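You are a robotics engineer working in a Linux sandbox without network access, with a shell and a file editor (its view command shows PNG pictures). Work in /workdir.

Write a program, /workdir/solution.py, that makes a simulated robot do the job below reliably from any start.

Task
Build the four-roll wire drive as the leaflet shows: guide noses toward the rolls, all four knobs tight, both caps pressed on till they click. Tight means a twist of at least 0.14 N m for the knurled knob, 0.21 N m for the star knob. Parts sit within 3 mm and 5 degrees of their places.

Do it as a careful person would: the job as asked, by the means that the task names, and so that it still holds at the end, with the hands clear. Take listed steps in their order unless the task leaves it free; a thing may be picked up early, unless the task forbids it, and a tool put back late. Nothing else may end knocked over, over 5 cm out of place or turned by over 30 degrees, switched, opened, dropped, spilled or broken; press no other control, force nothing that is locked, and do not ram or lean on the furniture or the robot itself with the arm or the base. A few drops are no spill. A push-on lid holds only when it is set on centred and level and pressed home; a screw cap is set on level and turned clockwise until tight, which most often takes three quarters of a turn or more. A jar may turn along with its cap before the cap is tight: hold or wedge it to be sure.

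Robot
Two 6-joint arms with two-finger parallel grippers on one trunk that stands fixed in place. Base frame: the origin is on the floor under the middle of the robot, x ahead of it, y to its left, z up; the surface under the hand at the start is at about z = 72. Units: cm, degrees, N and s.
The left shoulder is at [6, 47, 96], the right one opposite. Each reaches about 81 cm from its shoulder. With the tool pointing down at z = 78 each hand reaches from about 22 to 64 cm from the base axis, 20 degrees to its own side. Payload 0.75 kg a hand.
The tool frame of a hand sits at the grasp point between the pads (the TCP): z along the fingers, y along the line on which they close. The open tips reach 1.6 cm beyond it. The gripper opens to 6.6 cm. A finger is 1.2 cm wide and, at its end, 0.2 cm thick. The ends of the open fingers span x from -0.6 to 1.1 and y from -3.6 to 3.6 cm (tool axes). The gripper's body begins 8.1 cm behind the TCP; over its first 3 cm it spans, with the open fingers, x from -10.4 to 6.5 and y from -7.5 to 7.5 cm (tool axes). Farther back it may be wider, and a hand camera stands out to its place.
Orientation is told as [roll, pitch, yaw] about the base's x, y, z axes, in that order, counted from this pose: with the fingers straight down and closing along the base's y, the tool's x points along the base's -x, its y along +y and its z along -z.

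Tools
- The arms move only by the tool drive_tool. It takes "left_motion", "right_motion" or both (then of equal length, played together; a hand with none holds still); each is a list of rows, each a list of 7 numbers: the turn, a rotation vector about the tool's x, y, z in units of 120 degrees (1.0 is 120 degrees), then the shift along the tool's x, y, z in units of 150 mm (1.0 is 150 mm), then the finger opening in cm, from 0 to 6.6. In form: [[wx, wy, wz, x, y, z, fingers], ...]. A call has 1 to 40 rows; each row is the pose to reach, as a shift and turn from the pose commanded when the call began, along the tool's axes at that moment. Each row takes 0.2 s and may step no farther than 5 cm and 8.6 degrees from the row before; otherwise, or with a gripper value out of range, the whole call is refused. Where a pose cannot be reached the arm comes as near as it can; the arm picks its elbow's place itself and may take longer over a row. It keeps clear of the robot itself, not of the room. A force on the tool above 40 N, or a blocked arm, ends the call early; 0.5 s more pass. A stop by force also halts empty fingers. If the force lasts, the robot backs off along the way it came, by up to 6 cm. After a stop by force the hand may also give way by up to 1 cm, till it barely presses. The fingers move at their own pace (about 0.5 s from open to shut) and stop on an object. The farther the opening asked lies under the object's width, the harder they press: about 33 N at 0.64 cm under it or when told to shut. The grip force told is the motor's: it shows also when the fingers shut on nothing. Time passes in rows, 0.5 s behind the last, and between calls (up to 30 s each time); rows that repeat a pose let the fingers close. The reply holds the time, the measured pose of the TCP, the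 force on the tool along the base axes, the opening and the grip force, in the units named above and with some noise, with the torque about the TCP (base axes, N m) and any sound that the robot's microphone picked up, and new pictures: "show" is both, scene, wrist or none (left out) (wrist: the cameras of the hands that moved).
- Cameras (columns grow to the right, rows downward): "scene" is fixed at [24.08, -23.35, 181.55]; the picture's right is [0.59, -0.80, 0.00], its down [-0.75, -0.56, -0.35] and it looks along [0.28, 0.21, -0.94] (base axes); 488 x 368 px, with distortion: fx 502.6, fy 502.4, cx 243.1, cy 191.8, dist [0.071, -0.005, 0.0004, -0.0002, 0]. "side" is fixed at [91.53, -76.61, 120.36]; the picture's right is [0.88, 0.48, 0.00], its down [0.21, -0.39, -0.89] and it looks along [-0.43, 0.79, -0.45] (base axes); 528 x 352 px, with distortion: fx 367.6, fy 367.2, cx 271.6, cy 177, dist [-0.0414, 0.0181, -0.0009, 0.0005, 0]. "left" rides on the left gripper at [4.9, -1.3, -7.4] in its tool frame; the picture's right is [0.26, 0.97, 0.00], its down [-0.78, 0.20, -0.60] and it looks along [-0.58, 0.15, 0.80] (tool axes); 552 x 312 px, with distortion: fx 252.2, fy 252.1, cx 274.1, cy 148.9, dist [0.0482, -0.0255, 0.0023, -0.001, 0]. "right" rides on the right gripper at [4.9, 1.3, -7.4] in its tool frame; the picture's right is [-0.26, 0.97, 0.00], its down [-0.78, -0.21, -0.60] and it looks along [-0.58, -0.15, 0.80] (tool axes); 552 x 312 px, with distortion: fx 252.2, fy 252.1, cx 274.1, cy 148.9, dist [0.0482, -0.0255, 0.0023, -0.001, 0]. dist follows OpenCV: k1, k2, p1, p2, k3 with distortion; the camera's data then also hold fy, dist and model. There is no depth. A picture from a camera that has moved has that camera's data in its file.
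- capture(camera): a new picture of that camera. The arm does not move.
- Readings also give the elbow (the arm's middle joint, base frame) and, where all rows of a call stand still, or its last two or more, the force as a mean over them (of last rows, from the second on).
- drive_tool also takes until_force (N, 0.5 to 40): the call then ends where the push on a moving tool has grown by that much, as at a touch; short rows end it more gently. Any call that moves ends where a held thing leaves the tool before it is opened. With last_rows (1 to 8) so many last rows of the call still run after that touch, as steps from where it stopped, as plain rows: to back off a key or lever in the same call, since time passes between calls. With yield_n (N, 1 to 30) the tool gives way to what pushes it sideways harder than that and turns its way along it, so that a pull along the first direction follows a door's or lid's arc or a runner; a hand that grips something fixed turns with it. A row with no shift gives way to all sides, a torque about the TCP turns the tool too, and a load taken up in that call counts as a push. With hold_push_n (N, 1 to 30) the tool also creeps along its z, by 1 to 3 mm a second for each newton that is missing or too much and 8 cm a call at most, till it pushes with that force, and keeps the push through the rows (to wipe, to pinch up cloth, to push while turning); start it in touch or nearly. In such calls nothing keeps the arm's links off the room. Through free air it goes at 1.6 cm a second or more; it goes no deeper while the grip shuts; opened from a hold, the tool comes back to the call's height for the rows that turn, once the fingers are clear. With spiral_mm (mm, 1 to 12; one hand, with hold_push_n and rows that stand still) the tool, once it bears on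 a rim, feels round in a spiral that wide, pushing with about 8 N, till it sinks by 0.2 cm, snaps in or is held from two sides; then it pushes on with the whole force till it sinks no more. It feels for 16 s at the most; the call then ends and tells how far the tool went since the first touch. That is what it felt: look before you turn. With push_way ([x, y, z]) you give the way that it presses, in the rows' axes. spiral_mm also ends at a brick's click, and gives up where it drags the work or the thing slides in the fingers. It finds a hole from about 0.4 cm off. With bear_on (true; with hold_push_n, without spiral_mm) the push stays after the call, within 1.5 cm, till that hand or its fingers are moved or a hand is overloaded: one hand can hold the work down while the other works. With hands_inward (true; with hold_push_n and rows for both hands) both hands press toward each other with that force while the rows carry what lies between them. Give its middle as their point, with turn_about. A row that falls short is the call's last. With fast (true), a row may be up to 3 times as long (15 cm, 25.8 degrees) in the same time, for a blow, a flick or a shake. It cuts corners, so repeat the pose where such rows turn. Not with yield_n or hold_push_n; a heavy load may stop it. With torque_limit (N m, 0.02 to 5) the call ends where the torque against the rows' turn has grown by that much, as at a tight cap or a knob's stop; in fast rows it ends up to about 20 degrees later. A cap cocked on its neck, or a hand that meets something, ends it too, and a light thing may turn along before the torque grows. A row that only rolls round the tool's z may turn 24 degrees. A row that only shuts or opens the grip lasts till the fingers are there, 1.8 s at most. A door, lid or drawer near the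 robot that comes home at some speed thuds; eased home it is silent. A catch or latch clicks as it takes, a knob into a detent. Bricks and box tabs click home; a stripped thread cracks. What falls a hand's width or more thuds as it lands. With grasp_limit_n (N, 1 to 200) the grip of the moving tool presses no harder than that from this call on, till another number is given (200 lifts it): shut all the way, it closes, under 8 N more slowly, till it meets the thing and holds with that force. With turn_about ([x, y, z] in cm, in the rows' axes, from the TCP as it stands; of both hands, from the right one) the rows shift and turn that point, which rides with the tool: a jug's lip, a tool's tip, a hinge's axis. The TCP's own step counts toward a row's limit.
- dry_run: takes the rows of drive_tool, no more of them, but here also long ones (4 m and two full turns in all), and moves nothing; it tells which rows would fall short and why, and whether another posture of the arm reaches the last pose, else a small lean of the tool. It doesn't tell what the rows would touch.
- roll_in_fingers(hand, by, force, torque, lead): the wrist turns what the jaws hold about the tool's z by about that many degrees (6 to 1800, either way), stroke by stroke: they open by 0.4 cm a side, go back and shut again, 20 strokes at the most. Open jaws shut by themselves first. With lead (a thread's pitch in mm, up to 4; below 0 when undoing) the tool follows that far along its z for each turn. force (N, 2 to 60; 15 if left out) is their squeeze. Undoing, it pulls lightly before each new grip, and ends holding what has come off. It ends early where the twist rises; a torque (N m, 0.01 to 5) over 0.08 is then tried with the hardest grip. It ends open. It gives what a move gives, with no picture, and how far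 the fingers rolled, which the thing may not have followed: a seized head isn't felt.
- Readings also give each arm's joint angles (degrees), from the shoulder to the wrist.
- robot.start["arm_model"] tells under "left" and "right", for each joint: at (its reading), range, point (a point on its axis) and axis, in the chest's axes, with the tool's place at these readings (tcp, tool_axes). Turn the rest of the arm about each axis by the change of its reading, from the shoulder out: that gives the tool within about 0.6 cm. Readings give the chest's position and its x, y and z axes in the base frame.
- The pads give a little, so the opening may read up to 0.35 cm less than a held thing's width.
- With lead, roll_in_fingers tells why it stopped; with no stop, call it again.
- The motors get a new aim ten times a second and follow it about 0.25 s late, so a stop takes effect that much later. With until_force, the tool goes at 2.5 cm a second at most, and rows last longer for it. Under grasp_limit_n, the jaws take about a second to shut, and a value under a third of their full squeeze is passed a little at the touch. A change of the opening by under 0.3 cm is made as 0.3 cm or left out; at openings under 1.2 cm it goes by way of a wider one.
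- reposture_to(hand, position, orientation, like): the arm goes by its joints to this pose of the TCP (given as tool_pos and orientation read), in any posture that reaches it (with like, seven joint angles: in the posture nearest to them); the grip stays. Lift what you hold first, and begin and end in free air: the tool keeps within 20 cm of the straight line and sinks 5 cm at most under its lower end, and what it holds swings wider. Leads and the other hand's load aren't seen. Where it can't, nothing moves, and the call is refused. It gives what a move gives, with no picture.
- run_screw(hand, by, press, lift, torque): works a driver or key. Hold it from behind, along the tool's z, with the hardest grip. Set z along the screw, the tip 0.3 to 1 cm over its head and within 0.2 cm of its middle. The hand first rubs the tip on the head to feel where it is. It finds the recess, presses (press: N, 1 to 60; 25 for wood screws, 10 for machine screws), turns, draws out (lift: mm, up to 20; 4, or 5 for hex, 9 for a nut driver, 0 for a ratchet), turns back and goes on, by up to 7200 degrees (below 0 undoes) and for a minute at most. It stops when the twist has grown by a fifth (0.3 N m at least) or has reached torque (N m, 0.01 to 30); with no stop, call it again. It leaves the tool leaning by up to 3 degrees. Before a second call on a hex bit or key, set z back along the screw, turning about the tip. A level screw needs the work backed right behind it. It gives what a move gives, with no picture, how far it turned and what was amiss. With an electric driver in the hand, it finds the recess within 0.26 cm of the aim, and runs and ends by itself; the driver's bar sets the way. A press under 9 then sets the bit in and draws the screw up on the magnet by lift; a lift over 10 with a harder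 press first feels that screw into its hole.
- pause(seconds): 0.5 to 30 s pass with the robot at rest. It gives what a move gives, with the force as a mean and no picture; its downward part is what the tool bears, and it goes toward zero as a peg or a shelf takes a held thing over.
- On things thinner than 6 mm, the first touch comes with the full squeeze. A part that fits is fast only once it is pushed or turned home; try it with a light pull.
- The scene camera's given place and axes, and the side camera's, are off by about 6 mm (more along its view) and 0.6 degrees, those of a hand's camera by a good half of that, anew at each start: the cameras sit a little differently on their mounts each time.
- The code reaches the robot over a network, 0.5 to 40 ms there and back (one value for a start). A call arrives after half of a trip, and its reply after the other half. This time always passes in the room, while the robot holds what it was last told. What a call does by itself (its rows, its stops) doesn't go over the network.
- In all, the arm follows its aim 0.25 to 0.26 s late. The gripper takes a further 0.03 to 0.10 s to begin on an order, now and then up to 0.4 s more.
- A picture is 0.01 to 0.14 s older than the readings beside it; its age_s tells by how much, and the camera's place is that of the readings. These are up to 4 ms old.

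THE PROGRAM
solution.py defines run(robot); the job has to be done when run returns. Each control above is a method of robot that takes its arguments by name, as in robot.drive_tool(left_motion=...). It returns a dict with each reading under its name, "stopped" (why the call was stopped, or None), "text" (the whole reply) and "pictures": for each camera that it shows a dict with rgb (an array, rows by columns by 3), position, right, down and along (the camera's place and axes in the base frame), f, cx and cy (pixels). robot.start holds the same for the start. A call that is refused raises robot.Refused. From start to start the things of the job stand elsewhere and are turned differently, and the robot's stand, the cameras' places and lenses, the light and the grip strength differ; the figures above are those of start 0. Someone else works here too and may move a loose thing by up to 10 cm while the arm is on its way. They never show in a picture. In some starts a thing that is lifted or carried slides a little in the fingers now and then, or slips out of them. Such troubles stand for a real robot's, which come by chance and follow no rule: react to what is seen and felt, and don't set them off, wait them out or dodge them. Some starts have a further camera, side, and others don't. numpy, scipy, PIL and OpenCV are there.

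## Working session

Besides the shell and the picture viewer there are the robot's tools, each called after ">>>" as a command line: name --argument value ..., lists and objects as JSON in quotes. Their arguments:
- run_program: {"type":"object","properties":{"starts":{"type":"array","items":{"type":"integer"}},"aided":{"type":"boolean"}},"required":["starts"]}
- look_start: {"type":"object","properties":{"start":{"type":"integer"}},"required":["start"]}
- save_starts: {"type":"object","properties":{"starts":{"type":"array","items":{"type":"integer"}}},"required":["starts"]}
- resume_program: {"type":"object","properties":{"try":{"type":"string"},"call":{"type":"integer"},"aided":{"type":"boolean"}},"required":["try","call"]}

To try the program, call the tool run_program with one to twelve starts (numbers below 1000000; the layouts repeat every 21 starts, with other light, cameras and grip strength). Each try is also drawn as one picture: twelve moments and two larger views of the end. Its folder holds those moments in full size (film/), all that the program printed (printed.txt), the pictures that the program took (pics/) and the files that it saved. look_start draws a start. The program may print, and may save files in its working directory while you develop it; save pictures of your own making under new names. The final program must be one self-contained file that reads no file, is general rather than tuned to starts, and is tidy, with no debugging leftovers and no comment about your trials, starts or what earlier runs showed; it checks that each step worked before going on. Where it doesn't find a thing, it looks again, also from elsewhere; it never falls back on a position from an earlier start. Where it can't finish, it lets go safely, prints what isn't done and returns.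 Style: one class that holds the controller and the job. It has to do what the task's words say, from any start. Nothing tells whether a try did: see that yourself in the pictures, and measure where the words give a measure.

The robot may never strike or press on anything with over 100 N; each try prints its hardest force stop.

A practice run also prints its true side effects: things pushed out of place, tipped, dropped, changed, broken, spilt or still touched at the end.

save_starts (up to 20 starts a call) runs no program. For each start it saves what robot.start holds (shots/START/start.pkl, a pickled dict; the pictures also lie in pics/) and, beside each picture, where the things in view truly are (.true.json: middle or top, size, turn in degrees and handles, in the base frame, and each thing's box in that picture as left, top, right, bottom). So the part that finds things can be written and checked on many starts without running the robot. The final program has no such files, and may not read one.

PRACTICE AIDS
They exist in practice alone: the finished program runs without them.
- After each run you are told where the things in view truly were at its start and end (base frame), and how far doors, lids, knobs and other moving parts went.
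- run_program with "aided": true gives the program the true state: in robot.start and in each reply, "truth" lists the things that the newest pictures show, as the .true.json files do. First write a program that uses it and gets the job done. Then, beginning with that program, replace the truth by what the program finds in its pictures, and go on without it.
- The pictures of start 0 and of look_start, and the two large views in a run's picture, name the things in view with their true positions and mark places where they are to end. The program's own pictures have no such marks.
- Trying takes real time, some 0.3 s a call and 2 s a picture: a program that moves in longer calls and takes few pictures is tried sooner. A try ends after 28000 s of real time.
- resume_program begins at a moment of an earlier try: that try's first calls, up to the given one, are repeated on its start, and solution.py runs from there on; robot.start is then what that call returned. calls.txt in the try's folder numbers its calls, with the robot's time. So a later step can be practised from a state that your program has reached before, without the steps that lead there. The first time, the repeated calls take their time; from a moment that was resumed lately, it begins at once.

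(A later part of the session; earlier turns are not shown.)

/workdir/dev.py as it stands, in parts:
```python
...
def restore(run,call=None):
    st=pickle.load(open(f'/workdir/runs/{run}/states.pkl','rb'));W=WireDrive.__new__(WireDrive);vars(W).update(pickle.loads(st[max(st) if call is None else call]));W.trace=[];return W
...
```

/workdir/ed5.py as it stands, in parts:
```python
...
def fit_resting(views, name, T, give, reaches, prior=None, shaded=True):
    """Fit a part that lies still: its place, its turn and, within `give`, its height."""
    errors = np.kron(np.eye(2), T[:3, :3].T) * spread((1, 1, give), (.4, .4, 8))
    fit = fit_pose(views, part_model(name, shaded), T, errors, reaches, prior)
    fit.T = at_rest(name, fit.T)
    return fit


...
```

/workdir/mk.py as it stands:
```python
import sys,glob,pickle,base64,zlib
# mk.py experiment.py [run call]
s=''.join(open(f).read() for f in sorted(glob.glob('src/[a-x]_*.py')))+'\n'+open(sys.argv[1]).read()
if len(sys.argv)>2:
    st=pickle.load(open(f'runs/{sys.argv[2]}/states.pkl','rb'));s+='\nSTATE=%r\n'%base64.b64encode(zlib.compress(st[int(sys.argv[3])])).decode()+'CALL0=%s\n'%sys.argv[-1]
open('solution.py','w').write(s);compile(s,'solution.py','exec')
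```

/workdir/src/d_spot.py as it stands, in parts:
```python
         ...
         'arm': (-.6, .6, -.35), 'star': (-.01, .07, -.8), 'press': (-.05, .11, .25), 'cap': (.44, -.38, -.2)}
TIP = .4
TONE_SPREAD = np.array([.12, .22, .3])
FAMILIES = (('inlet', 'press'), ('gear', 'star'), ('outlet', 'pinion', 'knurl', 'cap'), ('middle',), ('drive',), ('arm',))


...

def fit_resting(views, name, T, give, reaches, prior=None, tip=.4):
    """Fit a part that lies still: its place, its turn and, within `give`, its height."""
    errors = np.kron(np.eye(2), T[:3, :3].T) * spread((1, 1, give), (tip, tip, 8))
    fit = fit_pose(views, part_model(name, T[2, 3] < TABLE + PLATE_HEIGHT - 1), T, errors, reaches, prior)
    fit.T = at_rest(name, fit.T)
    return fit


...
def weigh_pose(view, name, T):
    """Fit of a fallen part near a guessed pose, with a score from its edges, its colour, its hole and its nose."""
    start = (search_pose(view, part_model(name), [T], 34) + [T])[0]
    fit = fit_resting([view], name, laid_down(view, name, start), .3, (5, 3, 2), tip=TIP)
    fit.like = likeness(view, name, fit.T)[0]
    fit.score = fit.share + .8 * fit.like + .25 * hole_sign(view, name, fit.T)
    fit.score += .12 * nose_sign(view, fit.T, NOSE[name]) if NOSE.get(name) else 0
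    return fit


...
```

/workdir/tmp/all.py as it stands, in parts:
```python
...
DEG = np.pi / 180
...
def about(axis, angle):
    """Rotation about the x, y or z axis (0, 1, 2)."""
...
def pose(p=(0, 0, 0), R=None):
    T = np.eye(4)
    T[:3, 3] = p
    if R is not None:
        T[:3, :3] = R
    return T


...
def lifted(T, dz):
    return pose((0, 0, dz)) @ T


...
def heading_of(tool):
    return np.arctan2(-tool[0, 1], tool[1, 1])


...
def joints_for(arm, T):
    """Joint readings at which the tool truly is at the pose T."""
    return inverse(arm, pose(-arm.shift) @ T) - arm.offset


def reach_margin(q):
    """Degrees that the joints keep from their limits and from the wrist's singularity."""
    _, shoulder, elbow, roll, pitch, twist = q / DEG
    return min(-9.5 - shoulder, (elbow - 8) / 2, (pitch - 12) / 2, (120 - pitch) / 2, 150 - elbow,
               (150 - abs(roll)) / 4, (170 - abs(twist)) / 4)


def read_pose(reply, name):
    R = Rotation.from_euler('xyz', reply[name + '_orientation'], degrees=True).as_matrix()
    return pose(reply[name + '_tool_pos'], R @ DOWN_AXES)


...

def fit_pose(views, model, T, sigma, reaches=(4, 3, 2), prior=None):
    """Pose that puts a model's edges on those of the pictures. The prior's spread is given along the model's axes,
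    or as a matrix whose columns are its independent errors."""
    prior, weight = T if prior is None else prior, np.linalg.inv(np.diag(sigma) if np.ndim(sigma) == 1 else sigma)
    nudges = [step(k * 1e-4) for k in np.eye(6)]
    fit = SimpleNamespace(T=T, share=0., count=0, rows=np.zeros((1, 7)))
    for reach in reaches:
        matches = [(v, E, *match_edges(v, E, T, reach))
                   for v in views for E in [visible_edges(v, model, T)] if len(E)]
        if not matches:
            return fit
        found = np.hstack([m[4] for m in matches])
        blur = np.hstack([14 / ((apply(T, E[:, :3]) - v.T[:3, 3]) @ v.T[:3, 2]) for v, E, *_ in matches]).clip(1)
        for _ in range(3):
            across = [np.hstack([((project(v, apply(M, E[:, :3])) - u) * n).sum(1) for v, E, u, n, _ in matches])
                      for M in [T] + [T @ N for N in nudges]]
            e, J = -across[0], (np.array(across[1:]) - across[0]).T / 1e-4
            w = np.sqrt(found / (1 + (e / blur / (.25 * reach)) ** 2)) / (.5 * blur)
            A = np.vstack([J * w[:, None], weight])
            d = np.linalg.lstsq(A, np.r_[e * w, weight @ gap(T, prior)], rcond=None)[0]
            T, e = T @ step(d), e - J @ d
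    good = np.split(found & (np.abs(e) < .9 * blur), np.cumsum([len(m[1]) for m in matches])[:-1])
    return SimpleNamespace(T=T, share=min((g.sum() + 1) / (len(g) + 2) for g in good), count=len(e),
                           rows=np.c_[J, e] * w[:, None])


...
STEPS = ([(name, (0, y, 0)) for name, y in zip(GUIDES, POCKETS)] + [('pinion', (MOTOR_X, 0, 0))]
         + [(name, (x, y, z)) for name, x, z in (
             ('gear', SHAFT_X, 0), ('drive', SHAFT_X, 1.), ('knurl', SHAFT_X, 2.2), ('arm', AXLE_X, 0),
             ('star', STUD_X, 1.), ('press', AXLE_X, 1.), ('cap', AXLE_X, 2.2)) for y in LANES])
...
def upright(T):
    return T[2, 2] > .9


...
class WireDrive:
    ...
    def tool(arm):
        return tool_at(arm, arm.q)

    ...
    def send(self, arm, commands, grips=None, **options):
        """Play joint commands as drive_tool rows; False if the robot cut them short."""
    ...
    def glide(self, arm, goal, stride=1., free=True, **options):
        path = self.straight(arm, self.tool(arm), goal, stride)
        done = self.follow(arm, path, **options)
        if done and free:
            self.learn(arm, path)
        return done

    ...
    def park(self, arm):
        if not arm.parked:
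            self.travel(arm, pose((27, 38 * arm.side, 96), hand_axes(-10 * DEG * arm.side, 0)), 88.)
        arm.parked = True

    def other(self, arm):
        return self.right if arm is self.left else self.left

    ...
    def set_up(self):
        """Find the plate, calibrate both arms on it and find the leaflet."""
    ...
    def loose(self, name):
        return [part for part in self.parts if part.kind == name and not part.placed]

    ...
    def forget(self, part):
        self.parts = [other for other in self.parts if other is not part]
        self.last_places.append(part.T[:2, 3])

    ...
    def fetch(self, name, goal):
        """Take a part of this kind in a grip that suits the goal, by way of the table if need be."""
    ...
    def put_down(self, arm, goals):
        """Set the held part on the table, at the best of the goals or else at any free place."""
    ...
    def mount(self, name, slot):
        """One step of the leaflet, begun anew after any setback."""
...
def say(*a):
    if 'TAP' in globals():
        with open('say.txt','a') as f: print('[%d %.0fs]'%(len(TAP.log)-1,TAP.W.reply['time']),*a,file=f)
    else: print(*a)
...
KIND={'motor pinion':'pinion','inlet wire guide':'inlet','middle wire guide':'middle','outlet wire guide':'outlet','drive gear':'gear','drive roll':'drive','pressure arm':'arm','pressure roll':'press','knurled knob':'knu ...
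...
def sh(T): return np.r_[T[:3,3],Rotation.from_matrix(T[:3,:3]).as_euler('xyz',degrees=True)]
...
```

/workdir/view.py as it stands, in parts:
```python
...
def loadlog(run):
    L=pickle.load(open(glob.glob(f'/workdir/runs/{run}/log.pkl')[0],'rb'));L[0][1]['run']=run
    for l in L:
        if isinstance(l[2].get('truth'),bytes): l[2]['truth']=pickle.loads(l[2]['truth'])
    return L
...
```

```bash
cd /workdir && sed -n '/^def spot_parts/,/^def find_leaflet/p' old/src_0420/d_spot.py; sed -n '/def take_stock/,/def find_part/p' old/src_0420/g_job.py; ls runs; cat view.py | head -40; cat exp31.py
```

```text
def spot_parts(view):
    """The parts that stand on the table in a view with tones: score, kind and pose."""
    found = []
    for family, middle, area in patches(view):
        options = []
        for name in family:
            shape, model = KINDS[name], part_model(name)
            inner = np.mean(corners(shape.blocks[0]), 0) + (0, .2 * NOSE.get(name, 0), 0)
            place = on_level(view, middle, TABLE + inner[2])[0]
            guesses = [pose(place) @ flat(0, 0, 0, turn) @ pose(-inner)
                       for turn in np.arange(0, shape.period if shape.period > 2 else .1, 12 * DEG)]
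            way = place - view.T[:3, 3]
            full = silhouette(view, shape.blocks, guesses[0]).sum() * (way @ view.T[:3, 2]) ** 3 / np.linalg.norm(way)
            if not .25 < area * view.focal.prod() / (full + 1) < 1.7:
                continue
            starts = [flat(*on_level(view, project(view, T[:3, 3]), TABLE)[0], yaw_of(T))
                      for T in search_pose(view, model, guesses, 14 if name == 'arm' else 7)[:3]]
            for T in starts + [turned(name, T, np.pi) for T in starts if shape.period > 4]:
                fit = fit_pose([view], model, T, spread((1, 1, .05), (.3, .3, 8)), (4, 2))
                like, seen = likeness(view, name, fit.T)
                options.append((like * seen * fit.share, name, flat(*fit.T[:2, 3], TABLE, yaw_of(fit.T))))
        if options:
            found.append(max(options, key=lambda option: option[0]))
    return found


def find_leaflet(views):
    def take_stock(self, clues):
        """Add the missing parts from the clues, those with the most support first."""
        middles = np.array([apply(T, middle_of(name)) for _, name, T in clues]).reshape(-1, 3)
        alike = (cdist(middles, middles) < 1.5) & np.equal.outer(*[[clue[1] for clue in clues]] * 2)
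        scores = np.array([clue[0] for clue in clues])
        support = alike @ scores + scores
        for i in np.argsort(-support):
            _, name, T = clues[i]
            room = min(distance(apply(frame, middles[i] + .3 * UP), block)
                       for frame, blocks in self.obstacles() for block in blocks)
            wanted = sum(kind == name for kind, _ in STEPS) - sum(part.kind == name for part in self.parts)
            if support[i] > .15 and wanted and room > .7:
                self.parts.append(SimpleNamespace(kind=name, T=T, placed=False, support=support[i], nose=.5))

    def survey(self):
        """Look over the table, always where least has been seen, until every part is accounted for."""
        cells = np.array([(x, y, TABLE + 1) for x in range(28, 79, 2) for y in range(-52, 53, 2)])
        need = np.exp(-(np.abs((cells[:, :2] - (52, 0)) / (24, 46)) ** 4).sum(1))
        for place in self.last_places:
            need += 20 * np.exp(-(np.linalg.norm(cells[:, :2] - place, axis=1) / 10) ** 2)
        poses, known, clues, arm = list(self.survey_poses(cells)), self.parts, [], self.right
        for _ in range(24):
            arm, T, seen = poses.pop(np.argmax([need[seen].sum() * (1 + .5 * (its is arm)) for its, _, seen in poses]))
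            self.make_room(arm)
            self.travel(arm, T, 88., grips=6.6, rest=1, show='wrist')
            view, self.parts = self.look(arm), list(known)
            view.blockers += self.fixtures()
            read_tones(view)
            clues += spot_parts(view)
            need[seen] *= .2
            self.take_stock(clues)
            doubtful = [part.T[:2, 3] for part in self.parts[len(known):] if part.support < .35]
            say('survey', arm.name, T[:3, 3], len(self.parts), np.array([p.support for p in self.parts[len(known):]]))
            if len(self.parts) == len(STEPS):
                if not doubtful:
                    break
                for place in doubtful:
                    need += 3 * np.exp(-(np.linalg.norm(cells[:, :2] - place, axis=1) / 4) ** 2)
        self.last_places = []

    def find_part(self, part, views, reach, turns=(0,)):
003_start12
004_start0
005_start0
005_start12
006_start12
007_start1
008_start1
009_start1
010_start1
011_start1
012_start1
013_start1
014_start1
015_start19
015_start2
015_start3
016_start2
017_start2
018_start4
019_start14
019_start18
019_start19
019_start27
019_start3
019_start30
019_start33
020_start5
021_start0
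021_start1
021_start10
021_start11
021_start12
021_start2
021_start3
021_start4
021_start6
021_start7
021_start8
021_start9
022_start10
022_start13
022_start14
022_start15
022_start16
022_start17
022_start18
022_start19
022_start20
022_start6
023_start1
023_start13
023_start15
023_start17
023_start19
023_start20
023_start3
023_start5
023_start8
024_start13
025_start1
025_start15
025_start16
025_start17
025_start19
025_start20
025_start3
025_start5
025_start8
import sys,cv2,numpy as np,pickle,glob
def loadlog(run):
    L=pickle.load(open(glob.glob(f'/workdir/runs/{run}/log.pkl')[0],'rb'));L[0][1]['run']=run
    for l in L:
        if isinstance(l[2].get('truth'),bytes): l[2]['truth']=pickle.loads(l[2]['truth'])
    return L
def tile(ims,out,cols=3,scale=None,labels=None,flip=True):
    L=[]; scale=scale or 3.45/cols
    for i,im in enumerate(ims):
        if flip and im.shape[1]==552: im=im[::-1,::-1]
        H,W=int(312*scale),int(552*scale)
        s=min(W/im.shape[1],H/im.shape[0]); im=cv2.resize(im[...,::-1],None,fx=s,fy=s,interpolation=cv2.INTER_CUBIC)
        c=np.zeros((H,W,3),np.uint8); c[:im.shape[0],:im.shape[1]]=im[:H,:W]
        if labels: cv2.putText(c,str(labels[i]),(5,20),0,.6,(0,255,255),2)
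        L.append(c)
    while len(L)%cols: L.append(L[0]*0)
    cv2.imwrite(out,np.vstack([np.hstack(L[i:i+cols]) for i in range(0,len(L),cols)]))
def experiment(R,W):
    W.set_up();W.survey()
    rng=np.random.default_rng(int(abs(R.start['right_tool_pos'][0]*100+R.start['left_tool_pos'][1]*1000)))
    truth=R.capture(camera='scene')['truth']
    names=['inlet','middle','outlet','cap','knurl','knurl','star','arm','drive']+[str(rng.choice(['press','pinion','gear']))]
    def where(name,near):
        ts=[t for t in W.reply['truth'] if KIND[t['name']]==name]
        return min(ts,key=lambda t:np.hypot(*(t['centre'][:2]-near[:2]))) if ts else None
    for name in names:
        try:
            W.stage='pick '+name
            cands=[p for p in W.loose(name) if any(KIND[t['name']]==name and np.hypot(*(t['centre'][:2]-apply(p.T,middle_of(name))[:2]))<2 for t in truth)] or W.loose(name)
            rough=max((W.plan_move(p,p.T) for p in cands),key=lambda p:p.merit)
            if rough.merit<-.2: continue
            view=W.inspect(rough);plan=W.plan_move(rough.part,rough.part.T,[rough.arm]);W.pick(plan,view)
            arm,part=plan.arm,plan.part;home=part.T[:3,3].copy()
            up=lifted(W.tool(arm),rng.uniform(6,9));tip=up@pose(R=about(1,rng.choice([-1,1])*rng.uniform(20,55)*DEG))
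            tip2=up@inv(inv(up)@tip);W.glide(arm,up,2.);W.glide(arm,tip if reach_margin(joints_for(arm,tip))>2 else tip2 if reach_margin(joints_for(arm,tip2))>2 else up,2.)
            arm.part=None;W.parts=[p for p in W.parts if p is not part]
            W.send(arm,[arm.command]*6,[6.6]*6)
            W.stage='fallen '+name
            W.travel(arm,W.viewpoint(arm,home*(1,1,0)+(-3,0,TABLE),W.bearing(arm,home)*.5,0,30),88.,grips=6.6,rest=1,show='both')
            t=where(name,home);say('FALL',name,home,t)
            if t is None: continue
            c=np.array(t['centre']);fake=SimpleNamespace(T=flat(c[0],c[1],TABLE))
            arm=W.left if c[1]>0 else W.right
            W.make_room(arm)
            for turn in (-45,45):
                W.overlook(arm,fake,W.bearing(arm,c)+np.array([1,.7,.4])*turn*DEG);say('CLOSE',name,where(name,c))
        except (RuntimeError,ValueError) as e:
            say('SETBACK',name,e);W.empty_hands()
```

```bash
cd /workdir && cat > exp32.py <<'E'
def experiment(R,W):
    W.set_up()
    rng=np.random.default_rng(int(abs(R.start['right_tool_pos'][0]*100+R.start['left_tool_pos'][1]*1000)))
    drops={'inlet':1,'middle':1,'outlet':1,'cap':2,'knurl':1}
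    pick=W.pick
    def dropping(plan,view):
        pick(plan,view)
        arm,part=plan.arm,plan.part
        if drops.get(part.kind) and upright(part.T) and part.kind==W.wanted:
            drops[part.kind]-=1
            up=lifted(W.tool(arm),rng.uniform(6,9));tips=[up@pose(R=about(1,s*rng.uniform(25,55)*DEG)) for s in rng.permutation([-1,1])]
            W.glide(arm,up,2.);W.glide(arm,next((T for T in tips if reach_margin(joints_for(arm,T))>2),up),2.)
            arm.part=None;W.forget(part);W.send(arm,[arm.command]*6,[6.6]*6)
            say('FALL',part.kind,[(t['centre'],t['tilt']) for t in R.capture(camera='scene')['truth'] if KIND[t['name']]==part.kind])
            raise RuntimeError('dropped on purpose')
    W.pick=dropping
    state=R.state
    R.state=lambda:pickle.dumps({k:v for k,v in vars(W).items() if k not in ('robot','reply','trace','pick','tighten','place')})
    for name,slot in STEPS[:3]:
        W.wanted=name;say('RESULT',name,W.mount(name,slot))
    W.tighten=lambda part:None
    W.wanted='knurl';other=W.loose('knurl')[-1];other.placed=True
    say('RESULT knurl',W.mount(*STEPS[8]))
    W.wanted='cap';other=W.loose('cap')[-1];other.placed=True
    def place(name,goal):
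        arm=W.fetch(name,goal);W.put_down(arm,[]);say('CAP',[(t['centre'],t['tilt']) for t in R.capture(camera='scene')['truth'] if KIND[t['name']]=='cap']);return True
    W.place=place
    say('RESULT cap',W.mount(*STEPS[-1]))
    for arm in W.arms: W.park(arm)
E
sed -i 's/^TIP = .4$//' src/d_spot.py && python - <<'E'
import re
s=open('/workdir/src/d_spot.py').read()
s=s.replace("}\n\nTONE_SPREAD","}\nTONE_SPREAD").replace(", tip=TIP)",")").replace("prior=None, tip=.4):","prior=None):").replace("(tip, tip, 8)","(.4, .4, 8)")
open('/workdir/src/d_spot.py','w').write(s)
E
python mk.py exp32.py && python lint.py; cat lint.py | head -20
```

```text
undefined TAP in say
unused ['__init__', 'truepose', 'run']
import ast,sys,builtins,symtable
s=open(sys.argv[1] if len(sys.argv)>1 else 'solution.py').read();t=symtable.symtable(s,'s','exec');G={x.get_name() for x in t.get_symbols() if x.is_assigned() or x.is_imported() or x.is_namespace()}|set(dir(builtins))
def walk(t):
    for x in t.get_symbols():
        if x.is_global() and x.is_referenced() and x.get_name() not in G: print('undefined',x.get_name(),'in',t.get_name())
    for c in t.get_children(): walk(c)
walk(t)
A=ast.parse(s);C=[n for n in A.body if isinstance(n,ast.ClassDef) and n.name=='WireDrive'][0];M={n.name:n for n in C.body if isinstance(n,ast.FunctionDef)}
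st={n.attr for n in ast.walk(C) if isinstance(n,ast.Attribute) and isinstance(n.ctx,ast.Store)}
for n in ast.walk(C):
    if isinstance(n,ast.Attribute) and isinstance(n.value,ast.Name) and n.value.id=='self' and n.attr not in M and n.attr not in st: print('no attr',n.attr,n.lineno)
    if isinstance(n,ast.Call) and isinstance(n.func,ast.Attribute) and getattr(n.func.value,'id','')=='self' and n.func.attr in M:
        f=M[n.func.attr];k=len(f.args.args)-(not f.decorator_list);lo=k-len(f.args.defaults)
        if not any(isinstance(a,ast.Starred) for a in n.args) and not lo<=len(n.args)+len([w for w in n.keywords if w.arg in [a.arg for a in f.args.args]])<=k: print('args',n.func.attr,n.lineno)
used={n.id for n in ast.walk(A) if isinstance(n,ast.Name) and isinstance(n.ctx,ast.Load)}|{n.attr for n in ast.walk(A) if isinstance(n,ast.Attribute)}
print('unused',[x for x in list(M)+[x.get_name() for x in t.get_symbols() if x.is_assigned() or x.is_imported()] if x not in used])
```

>>> run_program --starts '[5,13]' --aided true

```text
start 5: the program ran to its end; ended at 992 s after 318 calls; force stops 0; side effects: none; picture: runs/026_start5/film.png
truly, at the start (base frame, cm): motor pinion middle [39.7, 0.8, 72.5], turned -80.0 degrees; inlet wire guide middle [53.4, 18.0, 73.3], turned -125.0 degrees; middle wire guide middle [52.4, 24.9, 73.3], turned -96.0 degrees; outlet wire guide middle [64.0, 27.6, 73.3], turned -108.0 degrees; drive gear middle [49.3, 11.6, 72.5], turned -76.0 degrees; drive roll middle [41.3, 10.2, 72.6], turned -79.0 degrees; pressure arm middle [46.0, -18.9, 73.5], turned -65.0 degrees; pressure roll middle [44.8, -31.9, 72.6], turned -73.0 degrees; drive gear middle [63.8, 11.9, 72.5], turned -109.0 degrees; drive roll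 middle [45.2, 20.2, 72.6], turned -84.0 degrees; pressure arm middle [57.6, -21.0, 73.5], turned -79.0 degrees; pressure roll middle [53.0, -27.2, 72.6], turned -104.0 degrees; knurled knob middle [59.6, 19.1, 72.7], turned -123.0 degrees; star knob middle [66.5, -25.3, 73.0], turned -92.0 degrees; axle cap middle [51.6, -39.9, 72.7], turned -92.0 degrees; knurled knob middle [69.2, 32.1, 72.7], turned -76.0 degrees
truly, at the end (base frame, cm): motor pinion middle [39.7, 0.8, 72.5], turned -80.0 degrees; inlet wire guide middle [54.0, 2.9, 78.8], turned -90.0 degrees; middle wire guide middle [54.0, -4.5, 78.8], turned 90.0 degrees; outlet wire guide middle [54.0, -11.9, 78.8], turned -90.0 degrees; drive gear middle [49.3, 11.6, 72.5], turned -76.0 degrees; drive roll middle [41.3, 10.2, 72.6], turned -79.0 degrees; pressure arm middle [46.0, -18.9, 73.5], turned -65.0 degrees; pressure roll middle [44.8, -31.9, 72.6], turned -73.0 degrees; drive gear middle [63.8, 11.9, 72.5], turned -109.0 degrees; drive roll middle [45.2, 20.2, 72.6], turned -84.0 degrees; pressure arm middle [57.6, -21.0, 73.5], turned -79.0 degrees; pressure roll middle [53.0, -27.2, 72.6], turned -104.0 degrees; knurled knob middle [59.6, 19.1, 72.7], turned -123.0 degrees; star knob middle [66.5, -25.3, 73.0], turned -92.0 degrees; axle cap middle [51.6, -39.9, 72.7], turned -92.0 degrees; knurled knob middle [52.0, -0.9, 81.1], turned -146.0 degrees
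inlet guide: dropped on purpose
middle guide: dropped on purpose
outlet guide: dropped on purpose
knurled knob: dropped on purpose
axle cap: dropped on purpose
axle cap: dropped on purpose
== mark 318 end t 991.6

start 13: the program ran to its end; ended at 2915 s after 1037 calls; force stops 0; side effects: none; picture: runs/026_start13/film.png
truly, at the start (base frame, cm): motor pinion middle [36.5, 9.4, 72.5], turned -120.0 degrees; inlet wire guide middle [57.3, 18.7, 73.3], turned -120.0 degrees; middle wire guide middle [69.1, 26.6, 73.3], turned -83.0 degrees; outlet wire guide middle [54.5, 33.0, 73.3], turned -70.0 degrees; drive gear middle [53.1, 10.0, 72.5], turned -87.0 degrees; drive roll middle [45.5, 12.0, 72.6], turned -74.0 degrees; pressure arm middle [50.1, -26.0, 73.5], turned -81.0 degrees; pressure roll middle [39.1, -24.3, 72.6], turned -101.0 degrees; drive gear middle [62.7, 11.4, 72.5], turned -87.0 degrees; drive roll middle [45.9, 23.1, 72.6], turned -57.0 degrees; pressure arm middle [58.1, -20.1, 73.5], turned -98.0 degrees; pressure roll middle [43.2, -15.0, 72.6], turned -74.0 degrees; knurled knob middle [62.0, 20.7, 72.7], turned -96.0 degrees; star knob middle [63.0, -29.3, 73.0], turned -88.0 degrees; axle cap middle [62.9, -36.9, 72.7], turned -72.0 degrees; knurled knob middle [65.1, 37.6, 72.7], turned -109.0 degrees
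truly, at the end (base frame, cm): motor pinion middle [36.5, 9.4, 72.5], turned -120.0 degrees; inlet wire guide middle [54.0, 2.8, 78.8], turned -90.0 degrees; middle wire guide middle [54.0, -4.5, 78.8], turned -90.0 degrees; outlet wire guide middle [54.0, -11.8, 78.8], turned -90.0 degrees; drive gear middle [53.1, 10.0, 72.5], turned -87.0 degrees; drive roll middle [45.5, 12.0, 72.6], turned -74.0 degrees; pressure arm middle [50.1, -26.0, 73.5], turned -81.0 degrees; pressure roll middle [39.1, -24.3, 72.6], turned -101.0 degrees; drive gear middle [62.7, 11.4, 72.5], turned -87.0 degrees; drive roll middle [45.9, 23.1, 72.6], turned -57.0 degrees; pressure arm middle [58.1, -20.1, 73.5], turned -98.0 degrees; pressure roll middle [43.2, -15.0, 72.6], turned -74.0 degrees; knurled knob middle [52.0, -0.9, 81.1], turned -152.0 degrees; star knob middle [63.0, -29.3, 73.0], turned -88.0 degrees; axle cap middle [62.9, -36.9, 72.7], turned -72.0 degrees; knurled knob middle [65.1, 37.6, 72.7], turned -109.0 degrees
inlet guide: dropped on purpose
middle guide: dropped on purpose
middle guide: the hand was stopped on its way
outlet guide: dropped on purpose
knurled knob: dropped on purpose
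axle cap: dropped on purpose
axle cap: dropped on purpose
axle cap: no grip suits its place
axle cap: no grip suits its place
axle cap: it slipped out of the fingers
axle cap: no grip suits its place
axle cap: no grip suits its place
== mark 1037 end t 2914.8
```

```bash
cd /workdir; grep -E "FALL|examine|plan |RESULT|CAP|SETBACK|STOPPED|survey|thread" runs/026_start5/say.txt | cut -c1-170 | grep -v "survey.* [0-9] \[" | sed -n '6,200p' | awk '!/survey/ || length($0)<70'
```

```text
[32 120s] FALL inlet [([58.3, 24.9, 73.3], 180)]
[32 120s] SETBACK inlet dropped on purpose
[35 129s] survey left [40.86 25.37 92.60] 18 [0.15]
[36 132s] survey left [30.46 24.14 92.60] 18 [0.15]
[37 135s] survey left [40.46 15.16 92.60] 18 [0.26]
[38 139s] survey left [40.57 33.60 92.60] 18 [0.34]
[40 146s] survey right [ 40.99 -23.82  91.83] 18 [0.34]
[41 150s] survey right [26.74  1.02 90.01] 18 [0.34]
[43 159s] survey left [50.70 24.98 92.60] 18 [0.58]
[44 163s] examine inlet [-0.00 -0.00 -1.00] lead 0.09 share 0.89 like 0.18 [([58.3, 24.9, 73.3], 180)]
[45 176s] examine inlet [-0.00 -0.00 -1.00] lead 0.35 share 0.83 like 0.29 [([58.3, 24.9, 73.3], 180)]
[47 192s] plan inlet left relay tip 0.05 0.05
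[59 217s] examine inlet [-0.00 -0.00 -1.00] lead 0.03 share 0.79 like 0.20 [([34.0, 6.3, 73.3], 180)]
[60 229s] examine inlet [-0.00 -0.00 -1.00] lead 0.36 share 0.82 like 0.24 [([34.0, 6.3, 73.3], 180)]
[62 248s] plan inlet right relay tip 0.95 0.95
[75 280s] examine inlet [ 0.98 -0.21  0.00] lead 0.17 share 0.88 like 0.42 [([42.7, -5.6, 72.6], 90)]
[76 294s] examine inlet [ 0.98 -0.21  0.00] lead 0.59 share 0.93 like 0.72 [([42.7, -5.6, 72.6], 90)]
[77 307s] plan inlet right relay tip 0.05 0.05
[91 342s] examine inlet [-0.81  0.59  0.00] lead 0.22 share 0.87 like 0.48 [([35.7, -5.9, 72.6], 90)]
[92 355s] examine inlet [-0.81  0.59  0.00] lead 0.47 share 0.90 like 0.67 [([35.7, -5.9, 72.6], 90)]
[93 365s] plan inlet right relay tip 0.95 0.95
[107 400s] examine inlet [0.00 0.00 1.00] lead 0.20 share 0.91 like 0.19 [([41.8, -5.4, 73.3], 0)]
[108 412s] examine inlet [0.00 0.00 1.00] lead 0.45 share 0.96 like 0.73 [([41.8, -5.4, 73.3], 0)]
[109 423s] plan inlet right relay  1.00 1.09
[124 462s] plan inlet left   1.00 1.00
[140 492s] RESULT inlet True
[142 505s] plan middle left relay  1.00 1.09
[150 519s] FALL middle [([51.7, 17.5, 73.1], 90)]
[150 519s] SETBACK middle dropped on purpose
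[153 527s] survey left [30.73 34.05 92.60] 18 [0.70]
[154 532s] examine middle [-0.21  0.98  0.00] lead 0.44 share 0.93 like 0.55 [([51.7, 17.5, 73.1], 90)]
[155 540s] examine middle [-0.00  1.00  0.00] lead 0.95 share 0.89 like 0.74 [([51.7, 17.5, 73.1], 90)]
[156 549s] plan middle left relay tip 0.96 0.96
[170 588s] examine middle [ 0.00  0.00 -1.00] lead 0.01 share 0.80 like 0.67 [([33.3, 5.7, 73.3], 0)]
[171 596s] examine middle [0.00 0.00 1.00] lead 0.15 share 0.77 like 0.63 [([33.3, 5.7, 73.3], 0)]
[172 602s] examine middle [0.00 0.00 1.00] lead 0.15 share 0.96 like 0.31 [([33.3, 5.7, 73.3], 0)]
[173 611s] examine middle [0.00 0.00 1.00] lead 0.56 share 0.79 like 0.47 [([33.3, 5.7, 73.3], 0)]
[175 628s] plan middle right   1.00 1.00
[190 658s] RESULT middle True
[192 675s] plan outlet left relay  0.88 0.88
[200 686s] FALL outlet [([64.3, 27.6, 73.3], 0)]
[200 686s] SETBACK outlet dropped on purpose
[203 693s] survey left [40.41 23.91 92.60] 18 [0.73]
[204 698s] examine outlet [0.00 0.00 1.00] lead 0.03 share 0.71 like 0.25 [([64.3, 27.6, 73.3], 0)]
[205 710s] examine outlet [0.00 0.00 1.00] lead 0.44 share 0.95 like 0.56 [([64.3, 27.6, 73.3], 0)]
[206 724s] plan outlet left relay  0.88 0.88
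[220 759s] plan outlet right   1.06 1.06
[238 799s] RESULT outlet True
[240 811s] plan knurl left   1.05 1.05
[250 826s] FALL knurl [([59.6, 19.1, 72.7], 0), ([70.3, 32.4, 72.7], 0)]
[250 826s] SETBACK knurl dropped on purpose
[253 832s] survey left [50.49 33.31 92.60] 18 [1.44]
[254 836s] examine knurl [0.00 0.00 1.00] lead 0.20 share 0.94 like 0.45 [([70.3, 32.4, 72.7], 0)]
[255 844s] examine knurl [0.00 0.00 1.00] lead 0.49 share 0.82 like 0.74 [([70.3, 32.4, 72.7], 0)]
[256 847s] plan knurl left   1.02 1.02
[270 878s] thread -20 20 rise 0.07
[273 882s] RESULT knurl True
[275 894s] plan cap right   1.07 1.07
[284 907s] FALL cap [([51.6, -39.9, 72.7], 0)]
[284 907s] SETBACK cap dropped on purpose
[287 914s] survey right [ 41.13 -33.44  91.83] 18 [1.31]
[288 918s] examine cap [0.00 0.00 1.00] lead 0.19 share 0.89 like 0.84 []
[289 925s] examine cap [0.00 0.00 1.00] lead 0.41 share 0.89 like 0.83 []
[290 930s] plan cap right   1.07 1.07
[298 941s] FALL cap [([51.6, -39.9, 72.7], 0)]
[298 941s] SETBACK cap dropped on purpose
[301 948s] survey right [ 41.13 -33.44  91.83] 18 [1.38]
[302 952s] examine cap [0.00 0.00 1.00] lead 0.22 share 0.91 like 0.83 []
[303 959s] examine cap [0.00 0.00 1.00] lead 0.45 share 0.89 like 0.80 []
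[304 964s] plan cap right   1.07 1.07
[317 986s] CAP [([51.6, -39.9, 72.7], 0)]
[317 986s] RESULT cap True
```

```bash
cd /workdir && grep -E "FALL|examine|plan |RESULT|CAP|SETBACK|STOPPED|thread" runs/026_start13/say.txt | cut -c1-170 | head -90
```

```text
[24 101s] plan inlet left relay  0.88 0.88
[32 113s] FALL inlet [([57.4, 18.9, 73.3], 0)]
[32 113s] SETBACK inlet dropped on purpose
[37 128s] examine inlet [0.00 0.00 1.00] lead 0.27 share 0.79 like 0.20 [([57.4, 18.9, 73.3], 0)]
[38 140s] examine inlet [0.00 0.00 1.00] lead 0.36 share 0.72 like 0.47 [([57.4, 18.9, 73.3], 0)]
[39 155s] plan inlet left relay  0.88 0.88
[53 186s] plan inlet left   0.86 0.86
[69 215s] RESULT inlet True
[71 236s] plan middle left relay  0.75 0.75
[79 252s] FALL middle [([52.2, 24.1, 72.6], 90)]
[79 252s] SETBACK middle dropped on purpose
[84 269s] examine middle [1.00 0.00 0.00] lead 0.19 share 0.89 like 0.66 [([52.2, 24.1, 72.6], 90)]
[85 279s] examine middle [1.00 0.00 0.00] lead 0.19 share 0.93 like 0.81 [([52.2, 24.1, 72.6], 90)]
[86 285s] examine middle [1.00 0.00 0.00] lead 0.29 share 0.88 like 0.64 [([52.2, 24.1, 72.6], 90)]
[87 291s] plan middle left relay tip 0.05 0.05
[101 331s] examine middle [0.91 0.41 0.00] lead 0.02 share 0.96 like 0.66 [([34.4, -2.6, 72.6], 90)]
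[102 340s] examine middle [-0.91 -0.41  0.00] lead 0.10 share 0.93 like 0.68 [([34.4, -2.6, 72.6], 90)]
[103 346s] examine middle [-0.91 -0.41  0.00] lead 0.14 share 0.86 like 0.69 [([34.4, -2.6, 72.6], 90)]
[104 356s] examine middle [-0.91 -0.41  0.00] lead 0.64 share 0.95 like 0.73 [([34.4, -2.6, 72.6], 90)]
[105 364s] plan middle right relay tip 0.92 0.92
[111 385s] STOPPED None ["right hand out of reach, approached as far as the arm can: row 8 (row 8: the arm would meet the robot's body; short by 1.5 cm and 0.0 degrees)"]
[112 388s] STOPPED None ["right hand out of reach, approached as far as the arm can: row 14 (row 14: the arm would meet the robot's body; short by 1.3 cm and 0.0 degrees)
[112 391s] SETBACK middle the hand was stopped on its way
[119 409s] examine middle [0.00 0.00 1.00] lead 0.22 share 0.86 like 0.63 [([35.7, -12.0, 73.3], 0)]
[120 418s] examine middle [0.00 0.00 1.00] lead 0.24 share 0.96 like 0.54 [([35.7, -12.0, 73.3], 0)]
[121 425s] examine middle [0.00 0.00 1.00] lead 0.73 share 0.95 like 0.58 [([35.7, -12.0, 73.3], 0)]
[122 430s] plan middle right   0.89 0.89
[139 468s] RESULT middle True
[141 483s] plan outlet left relay  1.09 1.09
[149 498s] FALL outlet [([55.5, 30.1, 73.3], 0)]
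[149 498s] SETBACK outlet dropped on purpose
[153 512s] examine outlet [0.00 0.00 1.00] lead 0.04 share 0.74 like 0.46 [([55.5, 30.1, 73.3], 0)]
[154 524s] examine outlet [0.00 0.00 1.00] lead 0.41 share 0.95 like 0.55 [([55.5, 30.1, 73.3], 0)]
[155 540s] plan outlet left relay  1.09 1.09
[169 576s] plan outlet right   1.09 1.09
[186 606s] RESULT outlet True
[188 617s] plan knurl left   1.05 1.05
[197 631s] FALL knurl [([62.0, 20.9, 72.7], 0), ([65.1, 37.6, 72.7], 0)]
[197 631s] SETBACK knurl dropped on purpose
[201 641s] examine knurl [0.00 0.00 1.00] lead 0.38 share 0.91 like 0.71 [([62.0, 20.9, 72.7], 0)]
[202 648s] examine knurl [0.00 0.00 1.00] lead 1.00 share 0.91 like 0.82 [([62.0, 20.9, 72.7], 0)]
[203 652s] plan knurl left   1.05 1.05
[217 682s] thread -20 20 rise 0.05
[220 686s] RESULT knurl True
[222 697s] plan cap right   1.07 1.07
[231 710s] FALL cap [([62.9, -36.9, 72.7], 0)]
[231 710s] SETBACK cap dropped on purpose
[235 721s] examine cap [0.00 0.00 1.00] lead 0.20 share 0.86 like 0.85 []
[236 729s] examine cap [0.00 0.00 1.00] lead 0.39 share 0.84 like 0.83 []
[237 733s] plan cap right   1.07 1.07
[246 748s] FALL cap [([62.9, -36.9, 72.7], 0)]
[246 748s] SETBACK cap dropped on purpose
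[250 758s] examine cap [ 0.00 -0.00 -1.00] lead 0.29 share 0.90 like 0.80 []
[251 766s] examine cap [ 0.00 -0.00 -1.00] lead 0.56 share 0.87 like 0.89 []
[252 772s] plan cap right relay tip 0.87 0.84
[266 805s] examine cap [ 0.99 -0.10  0.00] lead 0.22 share 0.87 like 0.69 []
[267 812s] examine cap [ 0.99 -0.10  0.00] lead 0.45 share 0.86 like 0.77 []
[268 822s] plan cap right relay tip 0.05 0.04
[281 845s] examine cap [ 0.74 -0.67  0.00] lead 0.15 share 0.92 like 0.73 []
[282 852s] examine cap [ 0.74 -0.67  0.00] lead 0.22 share 0.86 like 0.76 []
[283 857s] examine cap [ 0.74 -0.67  0.00] lead 0.23 share 0.79 like 0.67 []
[284 864s] examine cap [ 0.74 -0.67  0.00] lead 0.47 share 0.98 like 0.70 []
[285 868s] plan cap right relay tip 0.05 0.05
[297 890s] examine cap [ 0.87 -0.50  0.00] lead 0.16 share 0.88 like 0.72 []
[298 898s] examine cap [ 0.87 -0.50  0.00] lead 0.45 share 0.89 like 0.85 []
[300 909s] plan cap right relay tip 0.05 0.05
[313 933s] examine cap [ 0.74 -0.67  0.00] lead 0.23 share 0.88 like 0.73 []
[314 940s] examine cap [ 0.74 -0.67  0.00] lead 0.42 share 0.77 like 0.83 []
[316 952s] plan cap right relay tip 0.05 0.05
[330 976s] examine cap [ 0.74 -0.67  0.00] lead 0.21 share 0.87 like 0.73 []
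[331 983s] examine cap [ 0.74 -0.67  0.00] lead 0.40 share 0.84 like 0.82 []
[333 994s] plan cap right relay tip 0.05 0.05
[345 1016s] examine cap [ 0.74 -0.67  0.00] lead 0.18 share 0.98 like 0.74 []
[346 1024s] examine cap [ 0.74 -0.67  0.00] lead 0.19 share 0.86 like 0.75 []
[347 1028s] examine cap [ 0.74 -0.67  0.00] lead 0.08 share 0.67 like 0.68 []
[348 1036s] examine cap [ 0.74 -0.67  0.00] lead 0.35 share 0.98 like 0.73 []
[349 1040s] plan cap right relay tip 0.05 0.05
[362 1063s] examine cap [ 0.87 -0.50  0.00] lead 0.21 share 0.92 like 0.70 []
[363 1070s] examine cap [ 0.74 -0.67  0.00] lead 0.34 share 0.84 like 0.78 []
[365 1081s] plan cap right relay tip 0.05 0.05
[378 1106s] examine cap [ 0.87 -0.50  0.00] lead 0.23 share 0.88 like 0.70 []
[379 1113s] examine cap [ 0.87 -0.50  0.00] lead 0.36 share 0.80 like 0.81 []
[381 1124s] plan cap right relay tip 0.05 0.04
[393 1145s] SETBACK cap no grip suits its place
[396 1151s] examine cap [ 0.00 -0.00 -1.00] lead 0.23 share 0.88 like 0.87 []
[397 1158s] examine cap [ 0.00 -0.00 -1.00] lead 0.47 share 0.94 like 0.74 []
[398 1165s] plan cap right relay tip 0.78 0.81
[412 1199s] examine cap [ 0.95 -0.31  0.00] lead 0.20 share 0.98 like 0.77 []
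[413 1206s] examine cap [ 0.99 -0.10  0.00] lead 0.42 share 0.84 like 0.84 []
[414 1216s] plan cap right relay tip 0.05 0.05
```

```bash
cd /workdir && cat vw.py | head -30; awk -F'[][ ]' '$2>=252 && $2<=316' runs/026_start13/say.txt | grep -v hover | cut -c1-150; python vw.py 026_start13 250,251,252,253,266,267,268,269,281,284,285,286,297,298,300,301 -z
```

```text
import sys
from dev import *
# vw.py run calls... : wrist pictures with the models as the program believed them
def state_at(run,i):
    st=pickle.load(open(f'runs/{run}/states.pkl','rb'));ks=[k for k in st if k>=i] or [max(st)];return restore(run,min(ks))
if __name__=='__main__':
    run=sys.argv[1];L=loadlog(run);ims=[];lab=[];plain='-p' in sys.argv;A=[a for a in sys.argv[2:] if a[0]!='-']
    calls=[i for a in A for i in (range(int(a.split(':')[0]),min(len(L),int(a.split(':')[1])+1)) if ':' in a else [int(a)])]
    calls=[i for i in calls if any(k in (L[i][2].get('pictures') or {}) for k in('left','right'))]
    for i in calls:
        W=state_at(run,i);W.set_calibration(L[i][3]['cal']);v=getview(W,L,i);j=min(i+1,len(L)-1)
        items=[] if plain else [(part_model(k),T,(0,255,255)) for k,T in L[j][3]['parts']]+[(plate_model,W.plate,(0,255,0))]
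        if L[j][3].get('held') and not plain: k,H=L[j][3]['held'][v.arm.side<0] or (None,None);items+=[(part_model(k),v.tool@H,(255,0,255))] if k else []
        z=3 if '-z' in sys.argv else 2
        ims.append(draw(v,items,z,(apply(v.tool,(0,0,1.5)),240)) if '-f' not in sys.argv else draw(v,items,1.15));lab.append(f"{i} {L[i][3]['note']}")
    grid(ims,4 if '-f' not in sys.argv else 3,labels=lab)
[252 772s] first 0.88 50 0.89 [ 0.05  0.06  0.02  0.00  0.00 11.84]
[252 772s] plan cap right relay tip 0.87 0.84
[253 777s] second 0.88 100 [-0.07  0.01 -0.17  0.00  0.00  3.58]
[255 780s] down miss [-0.10  0.11 -0.06]
[256 781s] width 1.67 32.9 [ 0.01  0.16 -0.16]
[256 781s] seat merit 0.95
[259 792s]   h 0.79 [ 0.73 -0.27 -0.06  0.21  0.10 -0.12] [-0.5, -3.1, 2.4]
[260 794s]   h 0.28 [ 0.15 -0.19 -0.07  0.22  0.20 -0.02] [-1.9, -3.2, 2.6]
[261 795s]   h -0.31 [-0.11 -0.11 -0.04  0.23  0.30  0.07] [-2.2, -3.5, 4.5]
[262 796s]   h -0.58 [-0.17 -0.19 -0.00  0.41  0.65  0.24] [-4.6, -7.0, 10.2]
[264 798s] release 4.32 [ 0.02 -0.02  0.05]
[266 805s] examine cap [ 0.99 -0.10  0.00] lead 0.22 share 0.87 like 0.69 []
[267 812s] examine cap [ 0.99 -0.10  0.00] lead 0.45 share 0.86 like 0.77 []
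[268 822s] first 0.88 50 0.74 [-0.23 -0.15  0.24  0.00 -3.62 -0.00]
[268 822s] plan cap right relay tip 0.05 0.04
[269 824s] second 0.77 100 [-0.01 -0.01  0.03  0.00  0.43  0.00]
[271 827s] down miss [-0.20 -0.05 -0.04]
[272 828s] width 1.67 32.9 [-0.18  0.09 -0.06]
[272 828s] seat merit 1.00
[274 835s]   h 0.86 [ 0.06  0.67 -0.02  0.01 -0.36  0.05] [-0.6, -1.1, 0.5]
[275 836s]   h 0.17 [-0.01  0.16  0.01 -0.09 -0.35  0.06] [-0.8, -0.1, 1.2]
[276 837s]   h -0.35 [-0.12 -0.33  0.01 -0.10 -0.35  0.06] [-0.5, -0.1, 1.6]
[277 838s]   h -0.80 [-0.15 -0.44  0.02 -0.09 -0.35  0.16] [-2.4, -2.1, 7.1]
[279 840s] release 3.12 [0.07 0.07 0.10]
[281 845s] examine cap [ 0.74 -0.67  0.00] lead 0.15 share 0.92 like 0.73 []
[282 852s] examine cap [ 0.74 -0.67  0.00] lead 0.22 share 0.86 like 0.76 []
[283 857s] examine cap [ 0.74 -0.67  0.00] lead 0.23 share 0.79 like 0.67 []
[284 864s] examine cap [ 0.74 -0.67  0.00] lead 0.47 share 0.98 like 0.70 []
[285 868s] first 0.98 50 0.78 [-0.07 -0.29  0.04  0.00 -0.02 -0.00]
[285 868s] plan cap right relay tip 0.05 0.05
[286 870s] second 0.96 100 [ 0.01  0.06 -0.00  0.00 -0.13 -0.00]
[288 874s] down miss [-0.18 -0.07  0.09]
[289 875s] width 1.67 33.2 [-0.15 -0.05  0.01]
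[289 875s] seat merit 1.00
[291 881s]   h 0.79 [ 0.26  0.85  0.04 -0.06 -0.38  0.24] [0.6, 0.7, 1.3]
[292 882s]   h 0.38 [-0.07  0.11  0.01 -0.07 -0.29 -0.06] [-1.2, -1.1, 1.3]
[293 883s]   h -0.41 [-0.14 -0.39  0.06 -0.07 -0.29  0.04] [-1.0, -0.3, 1.6]
[295 885s] release 3.72 [0.05 0.08 0.07]
[297 890s] examine cap [ 0.87 -0.50  0.00] lead 0.16 share 0.88 like 0.72 []
[298 898s] examine cap [ 0.87 -0.50  0.00] lead 0.45 share 0.89 like 0.85 []
[300 909s] first 0.92 50 0.75 [-0.15 -0.21  0.36  0.00 -1.20 -0.00]
[300 909s] plan cap right relay tip 0.05 0.05
[301 911s] second 0.85 100 [ 0.01  0.01  0.01  0.00 -0.40 -0.00]
[304 916s] down miss [-0.04 -0.05 -0.11]
[305 918s] width 1.67 33.1 [ 0.00  0.01 -0.12]
[305 918s] seat merit 1.00
[307 924s]   h 0.65 [-0.03  0.56 -0.01 -0.01 -0.27  0.15] [0.2, -0.9, 1.6]
[308 925s]   h 0.05 [-0.32 -0.16 -0.03  0.04 -0.29 -0.26] [-1.0, -1.8, -0.2]
[309 926s]   h -0.71 [-0.33 -0.38 -0.03  0.05 -0.29 -0.16] [-2.7, -2.7, 4.2]
[311 928s] release 2.52 [0.06 0.08 0.11]
[313 933s] examine cap [ 0.74 -0.67  0.00] lead 0.23 share 0.88 like 0.73 []
[314 940s] examine cap [ 0.74 -0.67  0.00] lead 0.42 share 0.77 like 0.83 []
[316 952s] first 0.9 50 0.75 [-0.20 -0.20  0.34  0.00 -0.23 -0.00]
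[316 952s] plan cap right relay tip 0.05 0.05Traceback (most recent call last):
  File "/workdir/vw.py", line 8, in <module>
    calls=[i for a in A for i in (range(int(a.split(':')[0]),min(len(L),int(a.split(':')[1])+1)) if ':' in a else [int(a)])]
                                                                                                                   ~~~^^^
ValueError: invalid literal for int() with base 10: '250,251,252,253,266,267,268,269,281,284,285,286,297,298,300,301'
```

```bash
cd /workdir && cat > t83.py <<'E'
import dev,sys,pickle
from dev import *
L=loadlog('026_start13');W=restore('026_start13')
for i in list(range(106,119))+[256,257,258,259]:
    n,k,o,s=L[i];a=W.right;q=s['cmd'][1] if s else None
    T=read_pose(o,'right');print(i,list(k)[:1],sh(T)[:3],'head %.0f tilt %.0f'%(heading_of(T)/DEG,np.degrees(np.arctan2(T[:2,2]@(np.cos(heading_of(T)),np.sin(heading_of(T))),-T[2,2]))),o['right_joint angles'],o['right_elbow'],o['text'][:200] if 'reach' in o['text'] else '')
import glob
for f in sorted(glob.glob('runs/02*/say.txt')):
    for l in open(f):
        if "robot's body" in l or 'other arm' in l: print(f,l[:200].strip())
E
python t83.py
```

```text
106 ['right_motion'] [32.20 -2.73 74.93] head 34 tilt 48 [70.0, 41.8, 0.0, 109.1, -111.0, 30.5, 137.2] [14.38, -24.1, 114.39] 
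107 ['right_motion'] [32.23 -2.73 74.85] head 34 tilt 48 [70.1, 42.0, 0.0, 108.7, -109.4, 30.5, 136.2] [14.31, -24.01, 114.31] 
108 ['right_motion'] [32.20 -2.73 73.33] head 34 tilt 48 [70.1, 44.4, 0.0, 107.9, -112.0, 31.1, 139.2] [14.61, -23.32, 113.2] 
109 ['right_motion'] [32.20 -2.70 73.34] head 34 tilt 48 [70.1, 44.5, 0.0, 107.8, -112.0, 31.2, 139.2] [14.58, -23.19, 113.2] 
110 ['right_motion'] [32.61 -4.33 85.03] head 150 tilt -40 [72.7, 42.0, 0.0, 76.0, -41.2, 75.3, -60.4] [13.29, -23.59, 114.29] 
111 ['right_motion'] [32.07 -4.36 81.65] head 153 tilt -39 [72.8, 45.8, 0.0, 75.4, -40.0, 73.9, -64.3] [13.61, -22.49, 112.58] right hand out of reach, approached as far as the arm can: row 8 (row 8: the arm would meet the robot's body; short by 1.5 cm and 0.0 degrees)
112 ['right_motion'] [32.02 -4.77 81.93] head 153 tilt -40 [72.9, 45.2, 0.0, 76.3, -40.3, 74.3, -64.6] [13.51, -22.71, 112.9] right hand out of reach, approached as far as the arm can: row 14 (row 14: the arm would meet the robot's body; short by 1.3 cm and 0.0 degrees)
113 ['right_motion'] [ 34.98 -10.31  74.51] head 113 tilt -40 [63.0, 61.1, 0.0, 59.9, -27.3, 89.5, -43.2] [19.2, -21.01, 105.31] 
114 ['right_motion'] [ 35.00 -10.33  74.00] head 113 tilt -40 [63.0, 61.7, 0.0, 59.8, -27.3, 89.1, -43.0] [19.32, -20.99, 104.99] 
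115 ['right_motion'] [ 35.02 -10.24  73.86] head 113 tilt -40 [63.0, 61.9, 0.0, 59.5, -27.3, 88.9, -42.8] [19.29, -20.89, 104.89] 
116 ['right_motion'] [ 35.07 -10.21  73.86] head 113 tilt -40 [63.0, 62.0, 0.0, 59.5, -27.5, 88.8, -42.6] [19.31, -20.89, 104.79] 
117 ['right_motion'] [ 35.06 -10.27  73.70] head 113 tilt -40 [63.0, 62.2, 0.0, 59.5, -27.4, 88.8, -42.6] [19.31, -20.9, 104.71] 
118 ['right_motion'] [ 35.03 -10.48  77.03] head 113 tilt -41 [63.0, 58.1, 0.0, 61.0, -27.7, 91.7, -44.3] [19.0, -21.49, 106.8] 
256 ['right_motion'] [ 46.95 -33.73  72.96] head 8 tilt -38 [14.8, 62.8, 0.0, 58.7, 6.9, 95.8, 3.5] [34.41, -39.5, 104.42] 
257 ['right_motion'] [38.74 -2.80 78.14] head -1 tilt 49 [69.0, 49.9, 0.0, 80.9, -62.9, 56.0, 107.7] [15.62, -22.01, 110.79] 
258 ['right_motion'] [38.77 -2.83 75.06] head -1 tilt 49 [69.0, 54.0, 0.0, 79.7, -64.7, 54.8, 110.8] [15.99, -21.1, 108.79] 
259 ['right_motion'] [38.79 -2.80 74.54] head -1 tilt 49 [69.0, 54.8, 0.0, 79.4, -65.1, 54.6, 111.4] [16.02, -20.9, 108.39] 
runs/026_start13/say.txt [111 385s] STOPPED None ["right hand out of reach, approached as far as the arm can: row 8 (row 8: the arm would meet the robot's body; short by 1.5 cm and 0.0 degrees)"]
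runs/026_start13/say.txt [112 388s] STOPPED None ["right hand out of reach, approached as far as the arm can: row 14 (row 14: the arm would meet the robot's body; short by 1.3 cm and 0.0 degrees)"]
```

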